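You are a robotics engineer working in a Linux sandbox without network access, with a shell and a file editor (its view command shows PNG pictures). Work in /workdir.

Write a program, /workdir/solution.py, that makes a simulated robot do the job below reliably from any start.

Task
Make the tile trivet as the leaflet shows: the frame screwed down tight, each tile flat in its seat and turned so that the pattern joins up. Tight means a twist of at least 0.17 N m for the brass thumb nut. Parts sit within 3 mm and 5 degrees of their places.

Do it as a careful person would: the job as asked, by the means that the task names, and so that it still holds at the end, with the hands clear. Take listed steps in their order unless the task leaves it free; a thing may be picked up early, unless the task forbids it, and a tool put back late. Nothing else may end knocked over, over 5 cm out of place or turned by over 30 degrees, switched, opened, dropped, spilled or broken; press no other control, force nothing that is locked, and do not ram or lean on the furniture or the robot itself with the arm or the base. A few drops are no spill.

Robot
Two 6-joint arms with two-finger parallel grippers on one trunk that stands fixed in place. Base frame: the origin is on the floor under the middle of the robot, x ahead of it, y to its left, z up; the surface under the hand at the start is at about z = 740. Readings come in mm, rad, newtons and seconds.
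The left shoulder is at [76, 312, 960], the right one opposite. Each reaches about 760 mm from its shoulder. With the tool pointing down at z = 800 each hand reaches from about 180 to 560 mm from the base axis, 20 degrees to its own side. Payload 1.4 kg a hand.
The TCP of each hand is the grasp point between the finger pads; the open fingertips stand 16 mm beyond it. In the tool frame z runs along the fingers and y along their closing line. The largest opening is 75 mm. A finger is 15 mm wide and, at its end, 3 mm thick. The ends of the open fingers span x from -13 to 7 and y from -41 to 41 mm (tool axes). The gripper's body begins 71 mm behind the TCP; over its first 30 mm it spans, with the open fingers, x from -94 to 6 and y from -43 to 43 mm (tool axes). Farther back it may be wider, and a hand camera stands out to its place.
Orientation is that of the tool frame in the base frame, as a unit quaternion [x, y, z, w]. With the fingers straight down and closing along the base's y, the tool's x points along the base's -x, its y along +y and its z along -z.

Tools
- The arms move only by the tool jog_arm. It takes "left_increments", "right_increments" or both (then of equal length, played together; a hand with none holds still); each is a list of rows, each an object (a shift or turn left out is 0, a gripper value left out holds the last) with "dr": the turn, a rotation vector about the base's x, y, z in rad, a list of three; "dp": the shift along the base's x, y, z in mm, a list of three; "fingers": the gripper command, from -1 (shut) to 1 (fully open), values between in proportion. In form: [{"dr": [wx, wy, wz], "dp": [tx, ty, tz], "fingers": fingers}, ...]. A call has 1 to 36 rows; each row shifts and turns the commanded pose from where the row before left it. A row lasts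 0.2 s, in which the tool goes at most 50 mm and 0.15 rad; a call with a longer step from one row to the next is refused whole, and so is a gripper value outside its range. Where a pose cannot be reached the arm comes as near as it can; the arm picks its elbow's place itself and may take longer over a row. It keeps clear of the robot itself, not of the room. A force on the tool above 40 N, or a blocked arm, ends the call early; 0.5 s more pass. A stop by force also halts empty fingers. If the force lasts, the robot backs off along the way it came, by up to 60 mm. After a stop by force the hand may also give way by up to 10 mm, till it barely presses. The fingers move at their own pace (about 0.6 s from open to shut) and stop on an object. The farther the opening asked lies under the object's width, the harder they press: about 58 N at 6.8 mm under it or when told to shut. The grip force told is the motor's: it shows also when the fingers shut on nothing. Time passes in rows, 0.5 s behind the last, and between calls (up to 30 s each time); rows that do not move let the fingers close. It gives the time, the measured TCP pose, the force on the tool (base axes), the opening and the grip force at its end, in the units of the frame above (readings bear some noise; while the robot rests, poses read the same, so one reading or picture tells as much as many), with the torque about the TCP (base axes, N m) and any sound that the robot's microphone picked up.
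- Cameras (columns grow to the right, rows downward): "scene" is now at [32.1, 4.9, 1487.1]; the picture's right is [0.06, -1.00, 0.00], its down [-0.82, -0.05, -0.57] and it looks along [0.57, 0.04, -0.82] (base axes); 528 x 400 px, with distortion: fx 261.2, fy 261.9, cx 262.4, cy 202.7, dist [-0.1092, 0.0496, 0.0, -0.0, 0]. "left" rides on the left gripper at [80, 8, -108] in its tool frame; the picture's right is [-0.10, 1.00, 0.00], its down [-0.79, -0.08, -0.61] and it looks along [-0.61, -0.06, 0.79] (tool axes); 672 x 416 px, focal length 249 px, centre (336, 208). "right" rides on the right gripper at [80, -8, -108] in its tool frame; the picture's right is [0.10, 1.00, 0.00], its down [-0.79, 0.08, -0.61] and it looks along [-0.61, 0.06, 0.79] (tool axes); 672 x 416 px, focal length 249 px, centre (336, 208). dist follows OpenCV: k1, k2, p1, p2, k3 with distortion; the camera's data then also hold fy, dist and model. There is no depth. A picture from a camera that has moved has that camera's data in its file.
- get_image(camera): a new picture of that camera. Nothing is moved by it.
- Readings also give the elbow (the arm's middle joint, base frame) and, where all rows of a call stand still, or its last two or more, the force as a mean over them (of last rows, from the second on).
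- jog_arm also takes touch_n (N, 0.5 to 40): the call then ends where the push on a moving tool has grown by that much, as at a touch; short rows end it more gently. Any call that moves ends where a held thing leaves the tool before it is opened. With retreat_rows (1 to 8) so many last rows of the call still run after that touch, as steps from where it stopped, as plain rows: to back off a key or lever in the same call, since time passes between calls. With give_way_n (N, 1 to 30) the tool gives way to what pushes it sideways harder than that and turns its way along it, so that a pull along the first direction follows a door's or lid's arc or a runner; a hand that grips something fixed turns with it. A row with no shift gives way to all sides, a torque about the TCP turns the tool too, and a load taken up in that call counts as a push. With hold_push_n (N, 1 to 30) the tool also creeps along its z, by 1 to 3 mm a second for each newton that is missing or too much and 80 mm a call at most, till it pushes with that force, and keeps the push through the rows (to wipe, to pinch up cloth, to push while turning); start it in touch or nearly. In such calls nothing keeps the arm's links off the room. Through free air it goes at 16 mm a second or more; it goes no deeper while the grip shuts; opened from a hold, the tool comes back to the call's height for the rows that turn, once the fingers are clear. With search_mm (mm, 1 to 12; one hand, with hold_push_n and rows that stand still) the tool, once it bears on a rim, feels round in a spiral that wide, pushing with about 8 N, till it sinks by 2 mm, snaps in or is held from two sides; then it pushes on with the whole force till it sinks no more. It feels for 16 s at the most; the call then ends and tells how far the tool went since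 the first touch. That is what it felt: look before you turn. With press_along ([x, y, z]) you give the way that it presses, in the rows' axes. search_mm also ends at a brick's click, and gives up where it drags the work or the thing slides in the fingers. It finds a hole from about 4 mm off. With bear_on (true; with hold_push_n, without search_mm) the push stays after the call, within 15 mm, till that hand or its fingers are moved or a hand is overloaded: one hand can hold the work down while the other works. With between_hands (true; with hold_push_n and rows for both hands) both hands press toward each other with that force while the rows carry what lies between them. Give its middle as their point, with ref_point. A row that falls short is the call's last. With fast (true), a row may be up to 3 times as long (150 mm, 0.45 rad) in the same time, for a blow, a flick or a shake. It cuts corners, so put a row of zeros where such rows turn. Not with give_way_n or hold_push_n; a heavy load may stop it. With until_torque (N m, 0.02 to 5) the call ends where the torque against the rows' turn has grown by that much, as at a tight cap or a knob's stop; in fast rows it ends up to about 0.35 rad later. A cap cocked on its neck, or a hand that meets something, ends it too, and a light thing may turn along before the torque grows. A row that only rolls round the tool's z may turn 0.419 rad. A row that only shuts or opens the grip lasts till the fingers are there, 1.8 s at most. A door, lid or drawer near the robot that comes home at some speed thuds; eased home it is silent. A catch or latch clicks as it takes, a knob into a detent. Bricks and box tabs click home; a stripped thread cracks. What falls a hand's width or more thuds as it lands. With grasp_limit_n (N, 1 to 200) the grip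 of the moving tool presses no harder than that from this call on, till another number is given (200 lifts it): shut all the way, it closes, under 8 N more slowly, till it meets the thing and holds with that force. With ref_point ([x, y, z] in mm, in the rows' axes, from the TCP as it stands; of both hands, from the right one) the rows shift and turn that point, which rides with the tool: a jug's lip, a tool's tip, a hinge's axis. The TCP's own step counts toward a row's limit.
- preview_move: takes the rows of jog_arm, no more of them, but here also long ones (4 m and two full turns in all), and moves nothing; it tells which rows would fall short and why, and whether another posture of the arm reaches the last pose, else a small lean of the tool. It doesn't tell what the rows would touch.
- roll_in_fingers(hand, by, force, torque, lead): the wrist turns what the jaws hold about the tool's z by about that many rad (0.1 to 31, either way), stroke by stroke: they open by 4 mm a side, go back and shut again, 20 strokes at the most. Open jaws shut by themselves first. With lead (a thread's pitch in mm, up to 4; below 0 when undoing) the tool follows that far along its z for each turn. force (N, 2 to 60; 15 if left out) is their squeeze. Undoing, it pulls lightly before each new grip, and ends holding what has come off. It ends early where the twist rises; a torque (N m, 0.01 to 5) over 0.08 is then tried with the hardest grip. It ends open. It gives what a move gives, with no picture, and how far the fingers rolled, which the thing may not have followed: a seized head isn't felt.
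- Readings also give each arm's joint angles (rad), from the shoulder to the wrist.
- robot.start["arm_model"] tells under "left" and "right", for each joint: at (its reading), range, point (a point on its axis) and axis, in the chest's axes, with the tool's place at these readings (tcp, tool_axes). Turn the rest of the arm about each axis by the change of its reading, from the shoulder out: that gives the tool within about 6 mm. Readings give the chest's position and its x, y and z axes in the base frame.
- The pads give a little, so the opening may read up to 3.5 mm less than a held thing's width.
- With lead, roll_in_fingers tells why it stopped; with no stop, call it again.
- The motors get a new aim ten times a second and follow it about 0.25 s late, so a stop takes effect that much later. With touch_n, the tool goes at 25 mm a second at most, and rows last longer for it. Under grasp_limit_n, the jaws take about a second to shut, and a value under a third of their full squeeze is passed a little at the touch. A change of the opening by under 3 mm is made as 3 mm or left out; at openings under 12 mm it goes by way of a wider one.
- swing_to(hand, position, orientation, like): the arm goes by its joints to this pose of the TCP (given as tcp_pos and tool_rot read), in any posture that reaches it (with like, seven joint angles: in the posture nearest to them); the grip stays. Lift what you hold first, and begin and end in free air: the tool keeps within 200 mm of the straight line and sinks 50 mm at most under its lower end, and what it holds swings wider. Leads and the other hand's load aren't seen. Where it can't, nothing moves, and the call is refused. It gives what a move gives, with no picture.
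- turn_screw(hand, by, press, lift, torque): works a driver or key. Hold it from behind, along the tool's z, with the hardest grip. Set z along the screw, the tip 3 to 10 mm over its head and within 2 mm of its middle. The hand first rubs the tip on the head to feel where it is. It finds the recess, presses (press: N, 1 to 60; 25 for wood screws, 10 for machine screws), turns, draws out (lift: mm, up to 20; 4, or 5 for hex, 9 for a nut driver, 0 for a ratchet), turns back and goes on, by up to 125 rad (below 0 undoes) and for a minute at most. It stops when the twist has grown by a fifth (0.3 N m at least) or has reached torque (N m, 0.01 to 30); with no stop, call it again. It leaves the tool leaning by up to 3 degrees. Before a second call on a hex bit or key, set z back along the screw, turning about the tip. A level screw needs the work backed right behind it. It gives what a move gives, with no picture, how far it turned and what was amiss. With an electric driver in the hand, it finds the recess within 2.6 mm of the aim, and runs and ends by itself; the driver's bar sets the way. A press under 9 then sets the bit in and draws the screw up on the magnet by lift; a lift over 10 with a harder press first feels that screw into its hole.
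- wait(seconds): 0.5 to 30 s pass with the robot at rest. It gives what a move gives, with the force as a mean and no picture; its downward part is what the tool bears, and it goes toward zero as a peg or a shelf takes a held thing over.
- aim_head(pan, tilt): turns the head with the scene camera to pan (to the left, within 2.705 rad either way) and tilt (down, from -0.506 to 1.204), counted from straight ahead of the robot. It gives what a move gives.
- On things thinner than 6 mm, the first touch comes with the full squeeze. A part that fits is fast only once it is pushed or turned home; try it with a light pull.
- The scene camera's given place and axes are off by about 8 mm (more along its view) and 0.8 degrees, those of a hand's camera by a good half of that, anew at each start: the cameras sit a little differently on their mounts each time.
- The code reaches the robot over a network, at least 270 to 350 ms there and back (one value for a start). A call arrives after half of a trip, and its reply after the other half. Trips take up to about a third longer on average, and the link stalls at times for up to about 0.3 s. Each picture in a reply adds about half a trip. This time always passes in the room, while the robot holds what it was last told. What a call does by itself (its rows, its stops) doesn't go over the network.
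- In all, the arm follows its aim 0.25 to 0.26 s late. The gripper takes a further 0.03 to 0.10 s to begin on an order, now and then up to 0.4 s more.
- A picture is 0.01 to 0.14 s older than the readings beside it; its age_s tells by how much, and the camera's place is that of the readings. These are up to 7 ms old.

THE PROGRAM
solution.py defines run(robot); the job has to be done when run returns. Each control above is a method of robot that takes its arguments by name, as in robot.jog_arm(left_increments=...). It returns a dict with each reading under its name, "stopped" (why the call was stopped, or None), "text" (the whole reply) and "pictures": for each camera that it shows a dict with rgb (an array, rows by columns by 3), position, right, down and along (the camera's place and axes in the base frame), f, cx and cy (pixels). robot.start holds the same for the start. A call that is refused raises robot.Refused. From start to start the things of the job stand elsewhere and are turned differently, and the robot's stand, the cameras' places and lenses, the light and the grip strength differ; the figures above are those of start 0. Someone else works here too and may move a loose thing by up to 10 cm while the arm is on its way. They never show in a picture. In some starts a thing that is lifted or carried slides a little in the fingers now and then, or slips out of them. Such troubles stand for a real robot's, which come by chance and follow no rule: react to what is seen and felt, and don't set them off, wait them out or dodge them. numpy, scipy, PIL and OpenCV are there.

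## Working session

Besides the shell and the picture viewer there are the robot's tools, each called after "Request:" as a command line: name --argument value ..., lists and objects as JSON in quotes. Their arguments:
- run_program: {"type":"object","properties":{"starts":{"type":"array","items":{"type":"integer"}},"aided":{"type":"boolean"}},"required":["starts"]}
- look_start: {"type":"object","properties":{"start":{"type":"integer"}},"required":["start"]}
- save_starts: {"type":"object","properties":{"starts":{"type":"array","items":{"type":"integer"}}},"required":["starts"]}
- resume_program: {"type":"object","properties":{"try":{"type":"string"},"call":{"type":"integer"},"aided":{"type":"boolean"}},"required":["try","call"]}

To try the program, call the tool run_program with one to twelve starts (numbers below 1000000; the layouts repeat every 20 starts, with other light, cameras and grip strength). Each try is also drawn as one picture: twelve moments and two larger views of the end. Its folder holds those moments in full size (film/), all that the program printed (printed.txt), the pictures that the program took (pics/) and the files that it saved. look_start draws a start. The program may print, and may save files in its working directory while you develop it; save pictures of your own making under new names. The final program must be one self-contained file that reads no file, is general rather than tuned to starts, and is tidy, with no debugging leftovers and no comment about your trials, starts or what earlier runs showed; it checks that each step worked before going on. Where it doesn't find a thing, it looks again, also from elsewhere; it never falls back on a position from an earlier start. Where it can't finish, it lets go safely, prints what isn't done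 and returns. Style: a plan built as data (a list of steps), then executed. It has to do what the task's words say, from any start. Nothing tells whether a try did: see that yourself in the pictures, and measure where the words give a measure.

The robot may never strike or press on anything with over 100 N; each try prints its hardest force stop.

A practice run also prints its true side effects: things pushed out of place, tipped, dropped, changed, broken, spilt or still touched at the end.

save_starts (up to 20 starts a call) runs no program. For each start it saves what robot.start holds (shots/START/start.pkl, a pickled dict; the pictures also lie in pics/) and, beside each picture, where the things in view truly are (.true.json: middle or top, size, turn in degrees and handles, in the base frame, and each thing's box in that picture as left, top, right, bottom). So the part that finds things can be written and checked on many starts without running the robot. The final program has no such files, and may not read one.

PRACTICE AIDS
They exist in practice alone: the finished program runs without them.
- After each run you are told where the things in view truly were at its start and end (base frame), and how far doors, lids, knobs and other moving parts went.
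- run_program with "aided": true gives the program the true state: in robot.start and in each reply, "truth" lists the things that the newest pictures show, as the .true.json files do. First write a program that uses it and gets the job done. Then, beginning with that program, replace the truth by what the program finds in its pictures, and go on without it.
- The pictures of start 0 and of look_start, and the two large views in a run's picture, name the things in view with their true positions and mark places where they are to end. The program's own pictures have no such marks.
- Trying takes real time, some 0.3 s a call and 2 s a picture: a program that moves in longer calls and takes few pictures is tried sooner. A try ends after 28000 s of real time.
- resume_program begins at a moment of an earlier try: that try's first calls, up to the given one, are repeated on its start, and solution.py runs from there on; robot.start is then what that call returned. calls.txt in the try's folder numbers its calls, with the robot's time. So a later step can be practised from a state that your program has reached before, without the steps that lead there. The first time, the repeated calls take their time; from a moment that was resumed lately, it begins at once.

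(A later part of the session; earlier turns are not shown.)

```bash
cd /workdir && cat src/i_eyes.py
```

```text
# ---------------------------------------------------------------- keeping track of the bench

PARTS_LOW, PARTS_HIGH = np.array([190.0, -700.0]), np.array([790.0, 680.0])  # where loose parts are looked for
MAT_FACES = box(MAT_X, MAT_Y, (TABLE_Z - BOARD_Z, MAT_Z - BOARD_Z), MAT)
LEAST_SCORE = {MIDDLE_TILE: 0.2, EDGE_TILE: 0.2, CORNER_TILE: 0.3, LIGHT_RAIL: 0.3, DARK_RAIL: 0.3, NUT: 0.2}
VIEWPOINTS = ((0, 20, 80, 125), (0, 12, 0, 85), (50, 22, 4, 85), (45, 42, -6, 80), (0, 42, -30, 70), (-45, 42, -6, 80), (-50, 22, 4, 85))
SIDE_REST = 82 * DEG  # the tilt of a nut that has fallen over
SWAYS = {NUT: np.array([0.1, 0.1, 0.01]), LIGHT_RAIL: np.array([1, 0.4, 1]), DARK_RAIL: np.array([1, 0.4, 1])}  # against a tile's


def apart(a, b):
    return norm(a[:2, 3] - b[:2, 3])


def toppled(T, azimuth, tilt):
    """A pose at the place of T whose foot has tipped up toward the azimuth."""
    return pose(T[:3, 3]) @ turn(z=azimuth) @ turn(y=-tilt)


def overlap(a, b):
    """Whether two parts are too close to lie side by side, seen from above."""
    def spine(part):
        reach = (part.kind.size[0] - part.kind.size[1]) / 2
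        return apply(part.T, np.outer(np.linspace(-reach, reach, 19), [1, 0, 0]))[:, :2]

    nearest = np.linalg.norm(spine(a)[:, None] - spine(b), axis=2).min()
    return nearest < 0.42 * (a.kind.size[1] + b.kind.size[1])


def clash(new, known):
    """Whether something that looks like a part is rather a known part, seen again or mistaken."""
    if not overlap(new, known):
        return False
    if not (new.astray or known.astray):
        return True
    if new.kind in RAILS and known.kind in RAILS:
        return abs(wrap(yaw_of(new.T) - yaw_of(known.T), np.pi)) < 8 * DEG
    if new.kind is NUT:
        return known.kind not in RAILS
    return known.kind in TILES and apart(new.T, known.T) < 12


def best_fit(fits, enough=0.75):
    """The first of the fits that is good enough; a later one has to be clearly better to count."""
    best = None
    for found in fits:
        if best is None or found.agree > best.agree + 0.04:
            best = found
        if best.agree >= enough:
            break
    return best


class Bench:
    """What is known of the base and the parts, and the looking that keeps it up to date."""

    def __init__(self, robot):
        self.robot = robot
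        self.hands = [Hand(robot, name) for name in SIDE]
        self.board, self.scene_camera = None, None
        self.parts, self.surveyed = [], False
        self.mistaken = []  # parts that a close look did not confirm

    def loose(self, kind=None):
        return [part for part in self.parts if not part.seat and kind in (None, part.kind)]

    def fitted(self, without=None):
        return [part for part in self.parts if part.seat and part is not without]

    def obstacles(self, *without):
        return Obstacles(fixture_boxes(self.board) + [part_box(part) for part in self.parts if part not in without])

    def give_room(self, hand):
        for other in self.hands:
            if other is not hand:
                other.park()

    # ------------------------------------------------------------ from above

    def scene_view(self):
        self.give_room(None)
        return make_view(self.robot.get_image(camera="scene")["pictures"]["scene"])

    def find_board(self):
        """Finds the base from above; its known height then corrects the place of the scene camera."""
        for pan, tilt in (None, None), (0, 0.95), (0.3, 1.05), (-0.3, 1.05):
            if pan is not None:
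                self.robot.aim_head(pan=pan, tilt=tilt)
            view = self.scene_view()
            score, T = spot(view, view.camera, BOARD, BOARD_Z, PARTS_LOW, PARTS_HIGH, 1)[0]
            if score > 0.4:
                break
        else:
            raise Trouble("the base is not to be seen")
        expected = inv(view.camera) @ T
        found = fit(view, expected, BOARD.faces + MAT_FACES, prior_in(expected, (9, 9, 9), (0.8, 0.8, 3)), COARSE, background=WOOD)
        log("board", score, T[:3, 3], found.agree, (view.camera @ found.T)[:3, 3])  # DEV
        seen = view.camera @ found.T
        self.board = pose((*seen[:2, 3], BOARD_Z)) @ turn(z=yaw_of(seen))
        self.scene_camera = self.board @ inv(found.T)
        self.hands[0].parking = self.board[1, 3] + WALL_Y - 110

    def follow_board(self, view):
        """Takes note if the base has slid over the table with its mat."""
        expected = inv(view.camera) @ self.board
        faces = self.assembly() + MAT_FACES
        found = fit(view, expected, faces, prior_in(expected, (15, 15, 0.1), (0.02, 0.02, 3)), COARSE, background=WOOD)
        change = view.camera @ found.T @ inv(self.board)
        log("  board moved", show(gap(view.camera @ found.T, self.board)), round(found.agree, 2))  # DEV
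        if found.agree > 0.5 and apart(change @ self.board, self.board) > 5:
            self.board = change @ self.board
            for part in self.fitted():
                part.T = change @ part.T

    def before_leaflet(self, T):
        """Whether a place is short of the leaflet, whose drawings may pass for parts."""
        return (inv(self.board) @ T)[0, 3] < MAT_X[1] + 5

    def add_parts(self, view, before):
        """Adds the likeliest of the missing parts in a picture; before is what was believed of them."""
        eye = view.camera[:3, 3]
        for kind, least in LEAST_SCORE.items():
            missing = kind.count - sum(part.kind is kind for part in self.parts)
            if not missing:
                continue
            top, ranked = MAT_Z + kind.size[2] + 7 * (kind in RAILS) - 2, []
            for score, T in spot(view, view.camera, kind, top, PARTS_LOW, PARTS_HIGH, 30):
                flat = self.lying_flat(kind, T)
                flat[:2, 3] += (T[:2, 3] - eye[:2]) * (T[2, 3] - flat[2, 3]) / (eye[2] - top)
                part = Part(kind, flat)
                former = min((old for old in before if old.kind is kind), key=lambda old: apart(old.T, flat), default=None)
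                if former and apart(former.T, flat) < (150 if former.astray else 25):
                    part.failures, part.astray = former.failures, former.astray
                doubts = sum(old.kind is kind and apart(old.T, flat) < 15 for old in self.mistaken)
                if score > least and self.before_leaflet(flat):
                    ranked.append((score * 0.5 ** doubts * (0.8 if any(overlap(part, other) for other in self.parts) else 1), part))
            for score, part in sorted(ranked, key=lambda pair: -pair[0]):
                if missing and not any(clash(part, other) for other in self.parts):
                    self.parts.append(part)
                    missing -= 1
                    log("  found", kind.name, round(score, 2), part.T[:3, 3], round(yaw_of(part.T) / DEG), "astray" * part.astray)  # DEV

    def survey(self):
        """Looks over the table for the parts that are not fitted yet, and for missing ones with the hands too."""
        if self.surveyed:
            return
        view, before = self.scene_view(), self.loose()
        view.camera = self.scene_camera
        self.follow_board(view)
        self.parts = self.fitted()
        self.add_parts(view, before)
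        for hand, aside in itertools.product(self.hands, (100, 400)):
            if len(self.parts) < len(SEATS):
                tip = (400, SIDE[hand.name] * aside, 900)
                self.give_room(hand)
                hand.travel(hand_pose(tip, bearing(hand.name, tip) / 2, 10 * DEG), FULL_OPENING)
                self.add_parts(hand.look(), before)
        self.surveyed = True

    # ------------------------------------------------------------ from close by

    def overlook(self, hand, swing, lean, away, height):
        """A view of the whole base from before it, swung round and leaning by so many degrees."""
        toward = bearing(hand.name, self.board[:3, 3])
        for back in range(away, 200, 20):
            tip = apply(pose(self.board[:3, 3]) @ turn(z=toward), (-back, 0, height))
            goal = hand_pose(tip, toward + swing * DEG, lean * DEG)
            if hand.margin(goal) > 0.12:
                break
        self.give_room(hand)
        hand.travel(goal, FULL_OPENING)
        return hand.look()

    def calibrate(self, hand):
        """Shows a hand's camera the base from several sides and learns the arm's errors from that."""
        hand.find_mount()
        mount = hand.mount
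        for swing, lean, away, height in VIEWPOINTS:
            view = self.overlook(hand, swing, lean, away, height)
            guess = search(view, inv(hand.tool @ mount) @ self.board, BOARD.faces, 64, 4, np.array([-4, 0, 4]) * DEG)
            found = fit(view, guess, BOARD.faces, loose_prior(20, 4), ((4, 5), (2, 6), (2, 4)) + FINE)
            log("cal", hand.name, swing, lean, round(found.agree, 2), found.count, show(gap(hand.tool @ mount @ found.T, self.board)))  # DEV
            if found.agree > 0.7:
                hand.sightings.append((hand.q, found))
                mount = hand.calibrate(self.board)
        log("calibration", hand.calibration * np.r_[np.full(8, 1000), 1, 1, 1], show(gap(mount, hand.mount)))  # DEV
        if len(hand.sightings) < 4:
            raise Trouble(f"the {hand.name} camera does not show the base clearly")
        hand.mount = mount

    def assembly(self, without=None):
        """The faces of the base with the rails and tiles on it."""
        parts = [part for part in self.fitted(without) if part.kind is not NUT]
        return BOARD.faces + [face for part in parts for face in placed(inv(self.board) @ part.T, part.kind.faces)]

    def board_for(self, hand):
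        return self.board if hand.board is None else hand.board

    def see_board(self, hand, view, loose=(), without=None):
        """The base's pose as this hand sees it now; loose are (pose, faces) pairs that lie in front of it."""
        expected, guess = inv(view.camera) @ self.board, inv(view.camera) @ self.board_for(hand)
        faces = self.assembly(without)
        nuts = [(inv(self.board) @ part.T, NUT.faces) for part in self.fitted(without) if part.kind is NUT]

        def fitted_from(start, prior, passes):
            return fit(view, start, faces, prior, passes, loose, [(start @ T, shape) for T, shape in nuts], expected=expected, lowest=-2.5)

        found = fitted_from(guess, loose_prior(3, 0.5), COARSE)
        if found.agree < 0.55:
            log("  board again", round(found.agree, 2))  # DEV
            again = fitted_from(search(view, expected, faces, 24, 2), loose_prior(5, 1), ((4, 4),) + COARSE)
            found = max(found, again, key=lambda f: f.agree)
        trace(hand, view, "board", found)  # DEV
        if found.agree < 0.45:
            raise Trouble("the base is not where it was")
        hand.board = view.camera @ found.T
        return hand.board

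    def surroundings(self, hand, view, part):
        """What may hide a part in a view: the base, the mat and the other fitted parts."""
        board = inv(view.camera) @ self.board_for(hand)
        return [(board, BOARD.faces + MAT_FACES)] + [(board @ inv(self.board) @ other.T, other.kind.faces) for other in self.fitted(part)]

    def see_part(self, hand, view, part, T, mm, degrees, passes=COARSE, shifted=False, depth=np.inf, shadowed=False):
        """Fits a part that is expected at T, so exactly along and about its axes, and in its distance.

        Shifted, it may be some way off; shadowed, a tile's lower edges are left out.
        """
        kind, guess = part.kind, inv(view.camera) @ T
        start = guess
        if shifted:
            spins = (0,) if kind is NUT else np.array([-1, 0, 1]) * (2 if kind in RAILS else 9) * DEG
            start = search(view, guess, kind.faces, 30, 2, spins)
        ray = np.r_[guess[:3, 3], 0, 0, 0] / norm(guess[:3, 3])
        prior = prior_in(guess, mm, degrees) + np.outer(ray, ray) / depth ** 2
        return fit(view, start, kind.faces, prior, passes, self.surroundings(hand, view, part), background=WOOD, expected=guess,
                   lowest=-3.5 if shadowed and kind in TILES else -np.inf)

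    def see_held(self, hand, view, anew=False):
        """Measures how the held part lies in the fingers; a small part's distance is only doubted once it has shifted."""
        part, T = hand.held, hand.tool @ hand.hold
        sway = SWAYS[NUT] if part.kind is NUT else np.ones(3)
        found, steady = None, False
        if not anew and part.kind not in RAILS:
            found = self.see_part(hand, view, part, T, (1, 1, 1), 0.7 * sway, FINE, depth=0.02, shadowed=True)
            change = gap(view.camera @ found.T, T)
            steady = found.agree > 0.3 and norm(change[:3]) < 0.8 and norm(change[3:]) < 1.5 * DEG
        if not steady or found.agree < 0.5:
            trials = (1.5, 2, FINE, False), (4, 6, COARSE, False), (6, 10, COARSE, True)
            depth = np.inf if part.kind is not NUT else 0.5 if anew else 1.5
            free = best_fit(self.see_part(hand, view, part, T, [mm] * 3, degrees * sway, passes, shifted, depth, not anew)
                            for mm, degrees, passes, shifted in trials)
            log("  held anew" if anew else "  held free", round(free.agree, 2), found and round(found.agree, 2), show(gap(hand.mount @ free.T, hand.hold))) if found or anew else 0  # DEV
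            if not steady or free.agree > found.agree + 0.1:
                found, steady = free, False
        trace(hand, view, "held", found)  # DEV
        if not steady and (found.agree < 0.45 or abs((hand.mount @ found.T)[1, 3] - hand.hold[1, 3]) > 5):
            raise Trouble(f"the {part.kind.name} is not to be seen in the fingers")
        hand.hold = hand.mount @ found.T

    def level_under(self, points):
        """The height of the table, the mat, the rack or the trivet at these points."""
        x, y, _ = apply(inv(self.board), points).T
        level = np.where((MAT_X[0] < x) & (x < MAT_X[1]) & (MAT_Y[0] < y) & (y < MAT_Y[1]), MAT_Z, TABLE_Z)
        for low, high in BATTENS_X:
            level[(low < x) & (x < high) & (BATTENS_Y[0] < y) & (y < BATTENS_Y[1])] = BATTEN_TOP
        level[np.maximum(abs(x), abs(y)) < BOARD_HALF] = BOARD_Z
        for part in self.fitted():
            half = np.array(part.kind.size) / 2
            inside = (np.abs(apply(inv(part.T), points)[:, :2]) < half[:2]).all(1)
            level[inside] = np.maximum(level[inside], part.T[2, 3] + half[2])
        return level

    def resting(self, kind, T):
        """A loose part's pose, raised or lowered to where it touches what is under it."""
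        points = apply(T, surface_of(kind))
        return shift(z=(self.level_under(points) - points[:, 2]).max()) @ T

    def lying_flat(self, kind, T):
        """The pose of a part at about T if it lies flat; a nut may do so on its side or its head."""
        if kind is NUT and T[2, 2] < 0.6:
            return self.resting(kind, toppled(T, np.arctan2(-T[1, 2], -T[0, 2]), SIDE_REST if on_side(T) else np.pi))
        flat = pose(T[:3, 3]) @ turn(z=yaw_of(T))
        if kind in RAILS:
            return self.resting(kind, flat)
        return shift(z=self.level_under(T[None, :3, 3])[0] + kind.size[2] / 2 - T[2, 3]) @ flat

    def fits_from(self, hand, view, part, start, level=False, shifts=(False, True)):
        """Fits of a loose part that begin at a pose; level, it is taken to keep that pose's tilt and height."""
        sway = SWAYS.get(part.kind, np.ones(3))
        mm, degrees = ((8, 8, 2.5), sway * (0.7, 0.7, 8)) if level else ((8, 8, 4), sway * 8)
        if on_side(start):
            mm, degrees = (3, 8, 8), (8, 1, 0.1)
        return (self.see_part(hand, view, part, start, mm, degrees, shifted=shifted) for shifted in shifts)

    def see_lying(self, hand, view, part, T):
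        """Fits a loose part near T, as it was believed to lie or flat."""
        flat = self.lying_flat(part.kind, T)
        starts = [(T, False)] if T[2, 2] > 0.6 and (tilt_of(T) > 3 * DEG or part.astray) else []
        starts += [(flat, True), (flat, False)]
        return best_fit((found for start, level in starts for found in self.fits_from(hand, view, part, start, level)), 0.88)

    def see_any_way(self, hand, view, part, T):
        """Like see_lying, but a part that has gone astray may lie aslant, and a nut may have fallen over."""
        kind, found = part.kind, self.see_lying(hand, view, part, T)
        if kind is NUT:
            rating, enough = functools.partial(nut_likeness, view, others=self.surroundings(hand, view, part)), 1.2
            ways = [(0, 0), (0, np.pi)] + [(azimuth, SIDE_REST) for azimuth in np.arange(16) * np.pi / 8]
            starts = [self.lying_flat(kind, toppled(T, *way)) for way in ways]
        else:
            rating, enough = (lambda found: found.agree), 0.85 * part.astray
            slants = np.array([(0, 0, 0), (1, 0, 0), (-1, 0, 0), (0, 1, 0), (0, -1, 0)]) * SWAYS.get(kind, 1) * 16 * DEG
            starts = [self.resting(kind, self.lying_flat(kind, T) @ turn(*slant)) for slant in slants]
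        if rating(found) >= enough:
            return found
        other = max((other for start in starts for other in self.fits_from(hand, view, part, start, shifts=(True,))), key=rating)
        log("  odd", round(rating(found), 2), round(rating(other), 2), round(tilt_of(view.camera @ other.T) / DEG))  # DEV
        return other if rating(other) > rating(found) + 0.08 else found

    def inspect(self, hand, part):
        """Looks at a loose part from close by, and round about if it is not there."""
        view, kind = hand.look(), part.kind
        found = self.see_any_way(hand, view, part, part.T)
        if found.agree < 0.62:
            log("  part again", round(found.agree, 2))  # DEV
            middle = part.T[:3, 3]
            others = [other for other in self.parts if other is not part and (other.kind is kind or kind is NUT)]
            for score, T in spot(view, view.camera, kind, middle[2] + kind.size[2] / 2, middle[:2] - 170, middle[:2] + 170, 5):
                if score > 0.15 and self.before_leaflet(T) and not any(clash(Part(kind, T, astray=part.astray), other) for other in others):
                    found = best_fit((found, self.see_any_way(hand, view, part, T)), 1)
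        trace(hand, view, "part", found)  # DEV
        if found.agree < 0.55:
            self.mistaken.append(Part(kind, part.T))
            raise Lost(f"the {kind.name} is not where it was")
        part.T = nearest_twin(kind, view.camera @ found.T, part.T)

    def follow_part(self, hand, part):
        """Looks at a part that the fingers are closing in on; a poor view of it changes nothing."""
        view = hand.look()
        found = self.see_lying(hand, view, part, part.T)
        trace(hand, view, "part", found)  # DEV
        T = nearest_twin(part.kind, view.camera @ found.T, part.T)
        change = gap(T, part.T)
        if found.agree < 0.3 or found.agree > 0.55 and (norm(change[:3]) > 12 or norm(change[3:]) > 30 * DEG):
            raise Trouble(f"the {part.kind.name} has been moved")
        if found.agree > 0.55:
            part.T = T
```

```bash
cd /workdir && cat src/j_work.py
```

```text
# ---------------------------------------------------------------- picking up and putting down

HOVER = 45.0
STRETCH = 7.0  # the cost from which on a grip is too far out to be sure
FAR = 635.0  # from an arm's base
DRAGGING_PRESS = 7.0
LEAST_HOLD = 8.0  # an opening under this means empty fingers
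FREE_TABLE = [(x, y) for x in (330, 290) for y in range(-420, 421, 60)]  # where parts may be set down


def tip_tolerance(mm, up):
    return tolerance(np.eye(4), (mm, mm, up), (2.5, 2.5, 2))


class Handler(Bench):
    """Carries parts about."""

    def __init__(self, robot):
        super().__init__(robot)
        self.shunned = collections.Counter()  # added cost of (hand, grip) pairs that have failed

    def in_the_way(self, part):
        """Everything but the table and this part."""
        return Obstacles([part_box(other) for other in self.parts if other is not part] + fixture_boxes(self.board)[1:])

    def stops(self, part, around=(330, 0)):
        """The options for setting a part down on the free table, near a point and turned every way."""
        kind, others, obstacles = part.kind, self.in_the_way(part), self.obstacles(part)
        turns = [turn(z=angle) for angle in np.arange(0, kind.period - 1e-6, np.pi / 4)]
        if tilt_of(part.T) > 45 * DEG:
            turns += [toppled(np.eye(4), angle, tilt) for angle in np.arange(8) * np.pi / 4 for tilt in (SIDE_REST, 100 * DEG)]
        found, spots = [], 0
        for point in sorted(FREE_TABLE, key=lambda point: norm(np.subtract(point, around))):
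            places = [self.resting(kind, shift(*point) @ T) for T in turns]
            points = [apply(T, surface_of(kind)) for T in places]
            places = [T for T, p in zip(places, points) if others.distances(p).min() > 28 and p[:, 0].min() > 230]
            found += [options(self.hands, kind, T, obstacles) for T in places]
            spots += bool(places)
            if spots == 4:
                break
        return found

    def ways_to_take(self, part, obstacles=None):
        T = part.T if part.astray else self.resting(part.kind, part.T)
        ways = options(self.hands, part.kind, T, obstacles or self.obstacles(part))
        ways.cost += [[self.shunned[hand, grip] for grip in grips_for(part.kind)] for hand in self.hands]
        return ways

    def approach(self, part, choose):
        """Brings a hand over a part for the move that choose finds for it, choosing anew after a close look."""
        move = choose(part)
        for _ in range(4):
            if move.hand is None:
                return move
            hand, planned = move.hand, move.start @ move.grip.tool
            log("TAKE", part.kind.name, describe(move))  # DEV
            self.give_room(hand)
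            hand.travel(shift(z=HOVER) @ planned, move.grip.opening)
            self.inspect(hand, part)
            move = choose(part)
            if move.hand is hand:
                change = gap(move.start @ move.grip.tool, planned)
                if norm(change[:3]) < 30 and norm(change[3:]) < 50 * DEG:
                    return move
        raise Trouble(f"the {part.kind.name} keeps being somewhere else")

    def take(self, part, move):
        """Lowers the open fingers round a part, looking as they go, grips it and sees how it is held."""
        hand, grip, above = move.hand, move.grip, part.kind.size[2] + 2
        log("  with", describe(move), show(gap(part.T, np.eye(4))), truth_near(part.T))  # DEV
        part.T = pose(part.T[:3, 3], move.start[:3, :3])
        hand.reach(shift(z=above + 1) @ part.T @ grip.tool, grip.opening)
        for height, mm, up in ((above - 1, 2.5, 3), (0, 2, 0.7), (0, 2, 0.7), (0, 2, 0.8), (0, 2.5, 1)):
            self.follow_part(hand, part)
            goal, weight = shift(z=height) @ part.T @ grip.tool, tip_tolerance(mm, up)
            log("  tip off", show(gap(hand.tool @ pose(TIP), goal @ pose(TIP))))  # DEV
            if hand.miss(goal, pose(TIP), weight) < 1:
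                if not height:
                    break
                goal = part.T @ grip.tool
            if norm(gap(goal, hand.tool)[:3]) > 7:
                hand.reach(goal, step=6)
            else:
                hand.settle(goal, weight, tries=2)
        hand.set_fingers(0, rows=4)
        log("  closed", hand.opening, hand.reply[hand.name + "_finger_force"])  # DEV
        if hand.opening < LEAST_HOLD:
            raise Trouble(f"the fingers missed the {part.kind.name}")
        hand.held, hand.hold = part, inv(hand.tool) @ part.T
        hand.hold[1, 3] = inv(grip.tool)[1, 3]
        hand.reach(shift(z=16) @ hand.tool, step=6)
        self.see_held(hand, hand.look(), anew=True)
        log("  hold off", show(gap(hand.hold, inv(grip.tool))), hand.opening)  # DEV

    def let_go(self, hand, room):
        """Opens by so much beyond the part and lifts the fingers off it."""
        part = hand.held
        hand.send([hand.q])
        part.T, part.astray, hand.held = hand.tool @ hand.hold, False, None
        hand.set_fingers(min(hand.opening + 2 + room, FULL_OPENING), rows=4)
        hand.reach(shift(z=25) @ hand.tool, step=7)

    def set_down(self, hand, place):
        hand.travel(shift(z=8) @ place @ inv(hand.hold))
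        self.see_held(hand, hand.look())
        hand.reach(shift(z=-1) @ place @ inv(hand.hold), step=4)
        self.let_go(hand, 10)

    def put_aside(self, hand):
        """Lays what a hand holds on the free table, as level as the hand can."""
        others, up = self.in_the_way(hand.held), hand.hold[:3, 2]
        lean = np.clip(np.arctan2(-up[0], -up[2]), -20 * DEG, 44 * DEG)

        def worth(tool):
            points = apply(tool @ hand.hold, surface_of(hand.held.kind))
            room = min(others.distances(points).min(), 3 * others.clearance(tool, hand.opening + 12), points[:, 0].min() - 200, 35)
            return room - 3 * reach_cost(hand, tool) - apart(tool, hand.tool) / 50

        tools = [hand_pose((*point, SAFE_Z), bearing(hand.name, point) + swing * DEG, lean)
                 for point in FREE_TABLE for swing in (0, -45, 45, -90, 90)]
        tool = max((shift(z=TABLE_Z - 1 - hand.lowest(T)) @ T for T in tools), key=worth)
        log("ASIDE", hand.held.kind.name, tool[:3, 3])  # DEV
        hand.travel(shift(z=12) @ tool)
        hand.reach(tool, step=4)
        self.let_go(hand, 10)

    def pressing_pose(self, part, points, hands, rolls=(0, -90, 90)):
        """The hand and pose that put the shut fingertips on a part, best on the first point; leaning far, they slip."""
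        obstacles, ways = self.obstacles(part), []
        for hand, point, swing, lean, roll in itertools.product(hands, points, (0, -25, 25), (24, 33, 40, 46), rolls):
            tool = fingertip_pose(point, bearing(hand.name, point) + swing * DEG, lean * DEG, roll * DEG)
            cost = reach_cost(hand, tool) + 2 * max(0.0, 1.25 - hand.joints_for(tool)[2]) + lean / 30 + 3 * (lean > 40)
            cost += (abs(roll) + abs(swing)) / 200 + norm(point - points[0]) / 10
            if np.isfinite(cost):
                crowding = max(0.0, 3 - obstacles.clearance(shift(z=2) @ tool, 8))
                ways.append((cost + crowding + apart(tool, hand.tool) / 400 + norm(gap(tool, hand.tool)[3:]) / 8, hand, tool))
        if not ways:
            raise Trouble(f"no hand gets at the {part.kind.name}")
        log("  pressing", round(min(w[0] for w in ways), 1), [(w[1].name, round(tilt_of(w[2] @ FINGERS_DOWN) / DEG), w[1].joints_for(w[2]).round(2).tolist()) for w in [min(ways, key=lambda way: way[0])]])  # DEV
        return min(ways, key=lambda way: way[0])[1:]

    def slide(self, hand, tool, path, press, sway=0):
        """Sets the shut fingertips down at a pose, scrapes along a path that counts from there, and lifts them."""
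        hand.reach(shift(z=8) @ tool, step=7)
        hand.settle(shift(z=8) @ tool, tip_tolerance(3, 2), tries=3)
        hand.reach(shift(z=-1) @ tool, step=5)
        log("  tip off", show(gap(hand.tool @ pose(TIP), tool @ pose(TIP))))  # DEV
        with contextlib.suppress(Stopped):
            hand.scrape([shift(*point) @ tool for point in path], press)
            if sway:
                hand.wiggle(press / 2, sway, 1)
        log("  slid", show(gap(hand.tool @ pose(TIP), tool @ pose(TIP))), path[-1], hand.reply[hand.name + "_contact_force"])  # DEV
        hand.reach(shift(*path[-1], 20) @ tool, step=7)
        hand.take_command()

    def plan_drag(self, part):
        """The hand, its pose on a part's top, and the free way along which it brings the part nearest."""
        others, middle = self.in_the_way(part), part.T[:3, 3]
        outline = apply(part.T, surface_of(part.kind))
        outline[:, 2] = MAT_Z + 5

        def left_to_go(choice):
            hand, way = choice
            blocked = np.mean([others.distances(outline + share * way).min() < 3 for share in np.linspace(0.15, 1, 7)])
            return span(hand.name, middle + way) + span(hand.name, middle) + 80 * blocked

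        ways = [length * point for point in circle(0, 0, 0, 1, 24) for length in (30, 60)]
        hand, way = min(itertools.product(self.hands, ways), key=left_to_go)
        top = pose(middle) @ turn(z=bearing(hand.name, middle))
        points = apply(top, [(-share * part.kind.size[1], 0, part.kind.size[2] / 2) for share in (0, 0.18, 0.36)])
        return *self.pressing_pose(part, points, [hand]), way

    def drag(self, part):
        hand, tool, way = self.plan_drag(part)
        for _ in range(3):
            looking, planned = hand, tool
            self.give_room(hand)
            hand.travel(shift(z=35) @ tool, 0)
            self.inspect(hand, part)
            hand, tool, way = self.plan_drag(part)
            if hand is looking and apart(tool, planned) < 25 and norm(gap(tool, planned)[3:]) < 30 * DEG:
                log("DRAG", part.kind.name, show(gap(part.T, np.eye(4))), way, truth_near(part.T))  # DEV
                self.slide(hand, tool, np.linspace((0, 0), way[:2], int(norm(way) / 5)), DRAGGING_PRESS + part.failures)
                part.T = pose(0.9 * way) @ part.T
                self.inspect(hand, part)
                log("  dragged to", show(gap(part.T, np.eye(4))), truth_near(part.T))  # DEV
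                return

    def bring_within_reach(self, part):
        """Drags a part nearer while the hands could take it only at a stretch or not at all."""
        for _ in range(5):
            far = min(span(name, part.T[:, 3]) for name in SIDE) > FAR
            if part.kind in RAILS or cheapest(part.kind, self.ways_to_take(part)) < (STRETCH + 2.5 - part.failures if far else np.inf):
                return
            self.drag(part)

    def fetch(self, part):
        """Brings a part forward to the free table."""
        def choose(part):
            here = self.ways_to_take(part)
            return min((best_move(self.hands, part.kind, here, stop) for stop in stops), key=lambda move: move.cost, default=Move(np.inf))

        self.bring_within_reach(part)
        stops = self.stops(part, (330, 240 * np.sign(part.T[1, 3])))
        move = self.approach(part, choose)
        if move.hand is None:
            raise Trouble(f"no hand can take the {part.kind.name}")
        self.take(part, move)
        self.set_down(move.hand, move.end)

    def fetch_from_behind(self):
        """Brings forward the parts that would be hard to take once the trivet has grown in front of them."""
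        self.survey()
        trivet = [part_box(Part(seat.kind, self.board @ seat.T, seat)) for seat in SEATS]
        later = Obstacles(fixture_boxes(self.board) + trivet)
        for part in self.loose():
            if part.kind not in RAILS and part.T[0, 3] > self.board[0, 3] and cheapest(part.kind, self.ways_to_take(part, later)) > STRETCH:
                self.fetch(part)

    def clear_way(self, parts):
        """Fetches another part that keeps the hands from all of these."""
        for part, other in sorted(itertools.product(parts, self.loose()), key=lambda pair: apart(pair[0].T, pair[1].T)):
            if other is not part and apart(part.T, other.T) < 200 and np.isfinite(cheapest(other.kind, self.ways_to_take(other))):
                if np.isfinite(cheapest(part.kind, self.ways_to_take(part, self.obstacles(part, other)))):
                    return self.fetch(other)
        self.fetch(parts[0])

    def free_hands(self):
        """Whatever has happened: lays down what is held, lets go of what is gripped, and lifts the hands."""
        self.surveyed = False
        for hand in self.hands:
            hand.send([hand.q] * 3)
            if hand.held and hand.opening < LEAST_HOLD:
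                log("DROPPED", hand.held.kind.name, hand.tool[:3, 3])  # DEV
                hand.held.T, hand.held.astray, hand.held = hand.tool @ hand.hold, True, None
            if hand.lowest(hand.tool) < SAFE_Z - 5:
                if not hand.held:
                    hand.set_fingers(min(hand.opening + 10, FULL_OPENING))
                hand.reach(hand.raised(hand.tool), step=7)
            hand.take_command()
            if hand.held:
                self.put_aside(hand)


# ---------------------------------------------------------------- fitting parts


def seat_tolerance(kind, place, mm, up):
    along, across = np.broadcast_to(mm, 2)
    if kind in RAILS:
        return tolerance(place, (along, across, up), (4, 0.7, along * 0.5))
    return tolerance(place, (along, across, up), (1.8, 1.8, 30 if kind is NUT else 1.0))


def bearing_points(kind, at):
    """Where a part bears on its seat, given its pose in the seat's frame; they lie at height 0 when it sits."""
    points = [(-STUD, 0, 0), (STUD, 0, 0)] if kind in RAILS else [(0, 0, 0)] if kind is NUT else np.c_[SIGNS, np.zeros(4)] * 25
    down = np.array([0, 0, kind.size[2] / 2])
    return apply(at, points - down) + down


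def height_over(kind, at):
    return bearing_points(kind, at)[:, 2].max()


def sits(seat, at):
    """Whether a part is in its seat, given its pose in the seat's frame; a tile on a rib is tilted by 4 degrees."""
    if seat.kind is NUT:
        return norm(at[:2, 3]) < 3.5 and at[2, 3] < seat.stop + 3.5
    if seat.kind in RAILS:
        flat = height_over(seat.kind, at) < 1.7 and tilt_of(at) < 1.8 * DEG
    else:
        flat = at[2, 3] < 2.1 and tilt_of(at) < 2.2 * DEG
    return flat and norm(at[:2, 3]) < 3 and abs(yaw_of(at)) < 3 * DEG


class Fitter(Handler):
    """Brings parts into their seats, watching part and base in the same picture."""

    def sight(self, hand, place):
        """Where the place (in the base's frame) is now, and the held part's pose in the place's frame."""
        view = hand.look()
        self.see_held(hand, view)
        T = self.see_board(hand, view, [(inv(hand.mount) @ hand.hold, hand.held.kind.faces)]) @ place
        log("  at", show(gap(inv(T) @ hand.tool @ hand.hold, np.eye(4))), "hold", show(gap(hand.hold, np.eye(4))[:3]), hand.q[2].round(2))  # DEV
        return T, inv(T) @ hand.tool @ hand.hold
< truncated lines 288-296 >
...eat_tolerance(hand.held.kind, T, mm, 1.8) @ shear
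            log("     miss", (weight @ gap(goal @ hand.hold, hand.tool @ hand.hold)).round(1))  # DEV
            if done(at) or hand.miss(goal, hand.hold, weight) < 1 + 0.06 * count or count == tries:
                return at
            room = self.obstacles(hand.held).clearance(self.board @ inv(hand.board) @ goal, hand.opening)
            if hand.margin(goal) < -0.03 or room < -3:
                raise Trouble(f"the {hand.held.kind.name} has turned in the fingers")
            if np.abs(hand.joints_for(goal) - hand.q).max() > 0.07:
                hand.reach(goal, step=6)
            else:
                hand.nudge(hand.best_step(goal, hand.hold, weight))

    def pass_gate(self, hand, place, aim, mm):
        """Lowers the held part through a narrow place, shoving and swaying it where it bears on the rim.

        A nut's distance from the camera is the least sure, so it is also tried nearer and farther.
        """
        kind = hand.held.kind
        level = height_over(kind, inv(place) @ aim)

        def ray_to(at):
            return at[:3, 3] - apply(inv(hand.board @ place), (hand.tool @ hand.mount)[:3, 3])

        def through(at):
            ray = ray_to(at)
            too_far = (kind is NUT) * (at[:2, 3] @ ray[:2]) / (ray[:2] @ ray[:2])
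            return height_over(kind, at) - too_far * ray[2] / 2 < level - 2.1 and apart(place @ at, goal) < 5

        goal = aim
        for farther in (2.2, -2.2, 4.4, -4.4, 0) if kind is NUT else (0, 0, 0):
            at = self.line_up(hand, place, goal, mm, through)
            if through(at):
                return
            hand.sink(height_over(kind, at) - level + (6 if kind is NUT else 4.5))
            for shove, sway in (4, 0), (0, 2), (6, 0), (0, 4), (0, 0):
                _, at = self.sight(hand, place)
                if through(at):
                    return
                way = (goal - place @ at)[:2, 3]
                if norm(way) > 3.5:
                    break
                if sway:
                    log("  wiggle")  # DEV
                    hand.wiggle(1.5, sway)
                elif shove and norm(way) > 0.3:
                    log("  shove", way)  # DEV
                    hand.reach(hand.board @ shift(*(shove * way / norm(way)), -5) @ goal @ inv(hand.hold), step=2)
            log("  not in")  # DEV
            hand.sink(-7)
            ray = place[:2, :2] @ ray_to(at)[:2]
            goal = shift(*(farther * ray / norm(ray))) @ aim
        raise Trouble(f"the {kind.name} does not go in")

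    def bottom_out(self, hand, place, height):
        """Brings a part that is guided already down to a height over its seat, as far as it will go."""
        for sway in (0, 0, 2, 3):
            T, at = self.sight(hand, place)
            left = height_over(hand.held.kind, at) - height
            if left < 1.3:
                return
            if sway:
                hand.wiggle(1.5, sway)
            elif left > 4:
                hand.reach(T @ shift(z=height - 1) @ inv(hand.hold), step=4)
            else:
                hand.sink(left + 1.5)

    def lay(self, hand, place, drop):
        """Moves a tile out against the frame, which guides it, and lowers it between the ribs."""
        outward = np.sign(place[:2, 3].round())
        if outward.any():
            height = drop if outward.all() else max(drop, 5.5)
            hand.reach(hand.board @ shift(*((4.5 if outward.all() else 1.6) * outward), height) @ place @ inv(hand.hold), step=4)
        if not outward.all():
            room = np.abs(place[:2, :2].T) @ np.where(outward, 2.0, 0.5)
            at = self.line_up(hand, place, shift(*(0.3 * outward), max(drop, RIB_HEIGHT)) @ place, room, tries=6)
            hand.sink(height_over(hand.held.kind, at) - drop + 1)

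    def insert(self, hand, seat, place, grip):
        part, kind = hand.held, seat.kind
        entry = seat.gates[0].over(place) if seat.gates else shift(z=RIB_HEIGHT) @ place
        tip, _ = min(tipped(kind), key=lambda way: way[1] + reach_cost(hand, self.board @ entry @ way[0] @ inv(hand.hold)))
        drop = 0 if kind is NUT else min(7.0, drop_height(self.obstacles(part), self.board @ place @ inv(hand.hold), grip))
        log("INSERT", seat.name, "drop", drop, "slant", tilt_of(tip) / DEG)  # DEV
        hand.travel(self.board @ shift(z=9) @ entry @ tip @ inv(hand.hold))
        for gate in seat.gates:
            if gate.height > drop + 1.5:
                self.pass_gate(hand, place, gate.over(place) @ tip, gate.room)
        if kind in TILES:
            self.lay(hand, place, drop)
        elif tilt_of(tip) < 7 * DEG:
            self.bottom_out(hand, place, max(drop, seat.stop))
        self.let_go(hand, 5)
        self.confirm(hand, part, seat, place)

    def see_seated(self, hand, view, part, place, height):
        """The pose of a part in the frame of a place on the base, where it is expected at a height."""
        kind, expected = part.kind, shift(z=height) @ place
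        board = self.see_board(hand, view, [(inv(view.camera) @ self.board_for(hand) @ expected, kind.faces)], part)
        if kind is NUT:
            trials = [(expected, (0.5, 0.5, 2.5), (0.3, 0.3, 0.01))]
        else:
            slants = [shift(z=4) @ turn(x=x * DEG, y=y * DEG / (4 if kind in RAILS else 1)) for x, y in ((10, 0), (-10, 0), (0, 10), (0, -10))]
            trials = [(expected, (0.8, 0.8, 2), (3, 3, 1))] + [(expected @ slant, (3, 3, 3), (5, 5, 3)) for slant in slants]
        found = best_fit(self.see_part(hand, view, part, board @ T, mm, degrees, shadowed=True) for T, mm, degrees in trials)
        trace(hand, view, "seated", found)  # DEV
        at = inv(board @ place) @ view.camera @ found.T
        log("  seated", show(gap(at, np.eye(4))), "height", round(height_over(kind, at), 1), round(found.agree, 2), truth_near(board @ place))  # DEV
        return at, found.agree

    def rub(self, part, spot, press):
        """Bears on a spot of a part that hangs in its seat, pushes it downhill and sways it."""
        hand, tool = self.pressing_pose(part, apply(part.T, [spot]), self.hands)
        log("RUB", hand.name, press)  # DEV
        self.give_room(hand)
        hand.travel(shift(z=16) @ tool, 0)
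        view = hand.look()
        tool = self.see_board(hand, view, [(inv(view.camera) @ part.T, part.kind.faces)], part) @ inv(self.board) @ tool
        downhill = part.T[:2, 2] / max(norm(part.T[:2, 2]), 0.02) * (part.kind in TILES)
        self.slide(hand, tool, np.outer(np.linspace(0, 8, 5), downhill), press, 6)

    def go_to_see(self, part, place):
        """Brings a hand's camera before a part that is at a place on the base; gives that hand."""
        hand, tool = self.pressing_pose(part, apply(self.board @ place, [(0, 0, part.kind.size[2] / 2)]), self.hands, (0,))
        self.give_room(hand)
        hand.travel(shift(z=30) @ tool, 0)
        return hand

    def confirm(self, hand, part, seat, place):
        """Checks that a part sits in its seat, and rubs it in where it hangs."""
        part.seat, part.astray = None, True
        for rubs_left in (3, 2, 1, 0):
            at, agree = self.see_seated(hand, hand.look(), part, place, seat.stop)
            if agree < 0.4:
                raise Lost(f"the {seat.name} is not in its seat")
            if sits(seat, at):
                part.T = self.board @ place @ shift(*np.clip(at[:2, 3], -0.5, 0.5), seat.stop) @ turn(z=yaw_of(at))
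                part.seat, part.astray = seat, False
                return
            part.T = self.board @ place @ at
            if part.kind is NUT or not rubs_left:
                raise Trouble(f"the {seat.name} does not sit in its seat")
            higher_end = -62 * np.sign(at[2, 0]) * (-1) ** rubs_left if part.kind in RAILS else 0
            self.rub(part, (higher_end, 0, part.kind.size[2] / 2), 11 - 2 * rubs_left)
            hand = self.go_to_see(part, place)

    def revisit(self, part, seat):
        """Goes to look at a part that seems to be in its seat."""
        place = nearest_twin(seat.kind, seat.T, inv(self.board) @ part.T)
        self.confirm(self.go_to_see(part, place), part, seat, place)

    def part_in(self, seat):
        return next((part for part in self.parts if part.seat is seat), None)

    def carry(self, seat):
        """Takes the handiest loose part a step on toward a seat: into it, or to the table for another grip."""
        kind, goal = seat.kind, self.board @ seat.T
        if not self.loose(kind):
            raise Lost(f"no {kind.name} is to be seen")
        for part in self.loose(kind):
            turned = 0 if kind is NUT else abs(wrap(yaw_of(part.T) - yaw_of(goal), kind.period))
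            if part.astray and apart(part.T, goal) < 12 and turned < 15 * DEG:
                if part.failures < 2 or part.failures % 2 or not np.isfinite(cheapest(kind, self.ways_to_take(part))):
                    part.failures += 1
                    return self.revisit(part, seat)
        there = options(self.hands, kind, goal, self.obstacles(*(part for part in self.loose(kind) if part.astray)), seated=True)
        known_stops = functools.cache(lambda part, toppled: self.stops(part))

        def choose(part):
            return first_move(self.hands, kind, self.ways_to_take(part), there, lambda: known_stops(part, tilt_of(part.T) > 45 * DEG))

        costs = {part: choose(part).cost + 2 * part.failures - 50 * part.astray for part in self.loose(kind)}
        part = min(costs, key=costs.get)
        if not np.isfinite(costs[part]):
            return self.clear_way(self.loose(kind))
        self.bring_within_reach(part)
        part.failures += 1
        move = self.approach(part, choose)
        if move.hand is None:
            return
        self.shunned[move.hand, move.grip] += 1
        self.take(part, move)
        if move.final:
            self.insert(move.hand, seat, inv(self.board) @ move.end, move.grip)
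        else:
            self.set_down(move.hand, move.end)
        self.shunned[move.hand, move.grip] -= 1
        part.failures = 0

    def install(self, seat):
        for _ in range(6):
            if self.part_in(seat):
                return
            self.survey()
            self.carry(seat)
        if not self.part_in(seat):
            raise Trouble(f"no way was found to bring a {seat.kind.name} to its seat")

    def review(self):
        """Looks at all the tiles once more, and goes to any that does not seem to lie flat."""
        for seat in TILE_SEATS:
            self.install(seat)
        hand = min(self.hands, key=lambda hand: span(hand.name, self.board[:, 3]))
        view, doubtful = self.overlook(hand, 0, 12, 60, 70), []
        for seat in TILE_SEATS:
            at, agree = self.see_seated(hand, view, self.part_in(seat), seat.T, 0)
            if agree < 0.5 or not sits(seat, at):
                doubtful.append(seat)
        for seat in doubtful:
            self.revisit(self.part_in(seat), seat)


# ---------------------------------------------------------------- screwing

NUT_OPENING = 42.0
THREAD_PITCH = 1.0
FEELING_TURN = 18 * DEG
TIGHT = 0.2  # N m beyond the friction of the arm and the thread


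class Assembler(Fitter):
    """Also screws the nuts down."""

    def nut_height(self, hand, part):
        """How far a nut stands above the frame: reckoned from its turns, and corrected by a look."""
        place = self.board @ part.seat.T
        height = part.T[2, 3] - place[2, 3]
        at, agree = self.see_seated(hand, hand.look(), part, part.seat.T, height)
        if agree < 0.25:
            part.seat, part.astray = None, True
            raise Lost("a thumb nut is not on its stud")
        part.T = shift(z=height + 0.6 * agree * (at[2, 3] - height)) @ place
        return part.T[2, 3] - place[2, 3]

    def stroke(self, hand, axis, angle, idle):
        """Grips a nut and turns it, first a short way to feel its twist; gives that, and the angle made."""
        hand.set_fingers(0, rows=1)
        start, friction = hand.tool, min(np.median(idle or [0.1]), 0.15)
        twist = hand.twist(axis, start, 0, -FEELING_TURN) - friction
        idle.append(twist + friction)
        log("  felt", round(twist + friction, 2), round(twist, 2), hand.reply[hand.name + "_contact_force"], hand.opening)  # DEV
        if twist < TIGHT / 2:
            with contextlib.suppress(Stopped):
                hand.twist(axis, start, -FEELING_TURN, angle, until_torque=min(TIGHT + 0.03 - twist, 0.22))
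        elif twist < TIGHT + 0.04:
            twist = hand.twist(axis, start, -FEELING_TURN, -1.7 * FEELING_TURN) - friction
            log("     then", round(twist, 2))  # DEV
        hand.send([hand.q])
        return twist, angle / 2 + wrap(yaw_of(hand.tool @ inv(start)) - angle / 2)

    def tighten(self, seat):
        """Screws a nut down stroke by stroke, till it stands on the frame and its twist is felt twice."""
        self.install(seat)
        part = self.part_in(seat)
        hand, tool = screwing_grip(self.hands, self.board @ seat.T)
        back, fore = stroke_ends(hand, self.board @ seat.T, tool)
        middle, idle, tight = inv(self.board @ seat.T) @ tool, [], 0
        log("TIGHTEN", seat.name, hand.name, round(back / DEG), round(fore / DEG), "lean", round(tilt_of(tool @ FINGERS_DOWN) / DEG))  # DEV

        def grip_at(angle):
            return self.board_for(hand) @ inv(self.board) @ pose(part.T[:3, 3], (self.board @ seat.T)[:3, :3]) @ turn(z=angle) @ middle

        def come_down():
            hand.travel(shift(z=16) @ grip_at(back), NUT_OPENING)
            self.nut_height(hand, part)
            hand.reach(grip_at(back), step=6)

        def rise():
            hand.reach(shift(z=22) @ hand.tool, step=7)
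            hand.take_command()

        self.give_room(hand)
        come_down()
        for _ in range(int(12 * 2 * np.pi / (back - fore)) + 8):
            height = self.nut_height(hand, part)
            hand.settle(grip_at(back), tip_tolerance(2.5, 1.8), tries=3)
            if hand.miss(grip_at(back), pose(TIP), tip_tolerance(3.5, 2.8)) > 1.2:
                log("  unsettled", show(gap(hand.tool @ pose(TIP), grip_at(back) @ pose(TIP))))  # DEV
                rise()
                come_down()
                continue
            twist, turned = self.stroke(hand, hand.board @ seat.T, fore - back, idle)
            log("  turned", round(turned / DEG), "height", round(height, 1))  # DEV
            tight = tight + 1 if twist >= TIGHT and height < 3 else 0
            part.T = shift(z=THREAD_PITCH * turned / (2 * np.pi)) @ part.T
            hand.set_fingers(NUT_OPENING, rows=2)
            if tight == 2:
                break
            hand.follow([hand.joints_for(grip_at(angle)) for angle in eased(back + turned, back, 0.125)])
            hand.command += 0.6 * (hand.q - hand.command)
        rise()
        if tight < 2:
            raise Trouble(f"the {seat.name} does not come tight")
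```

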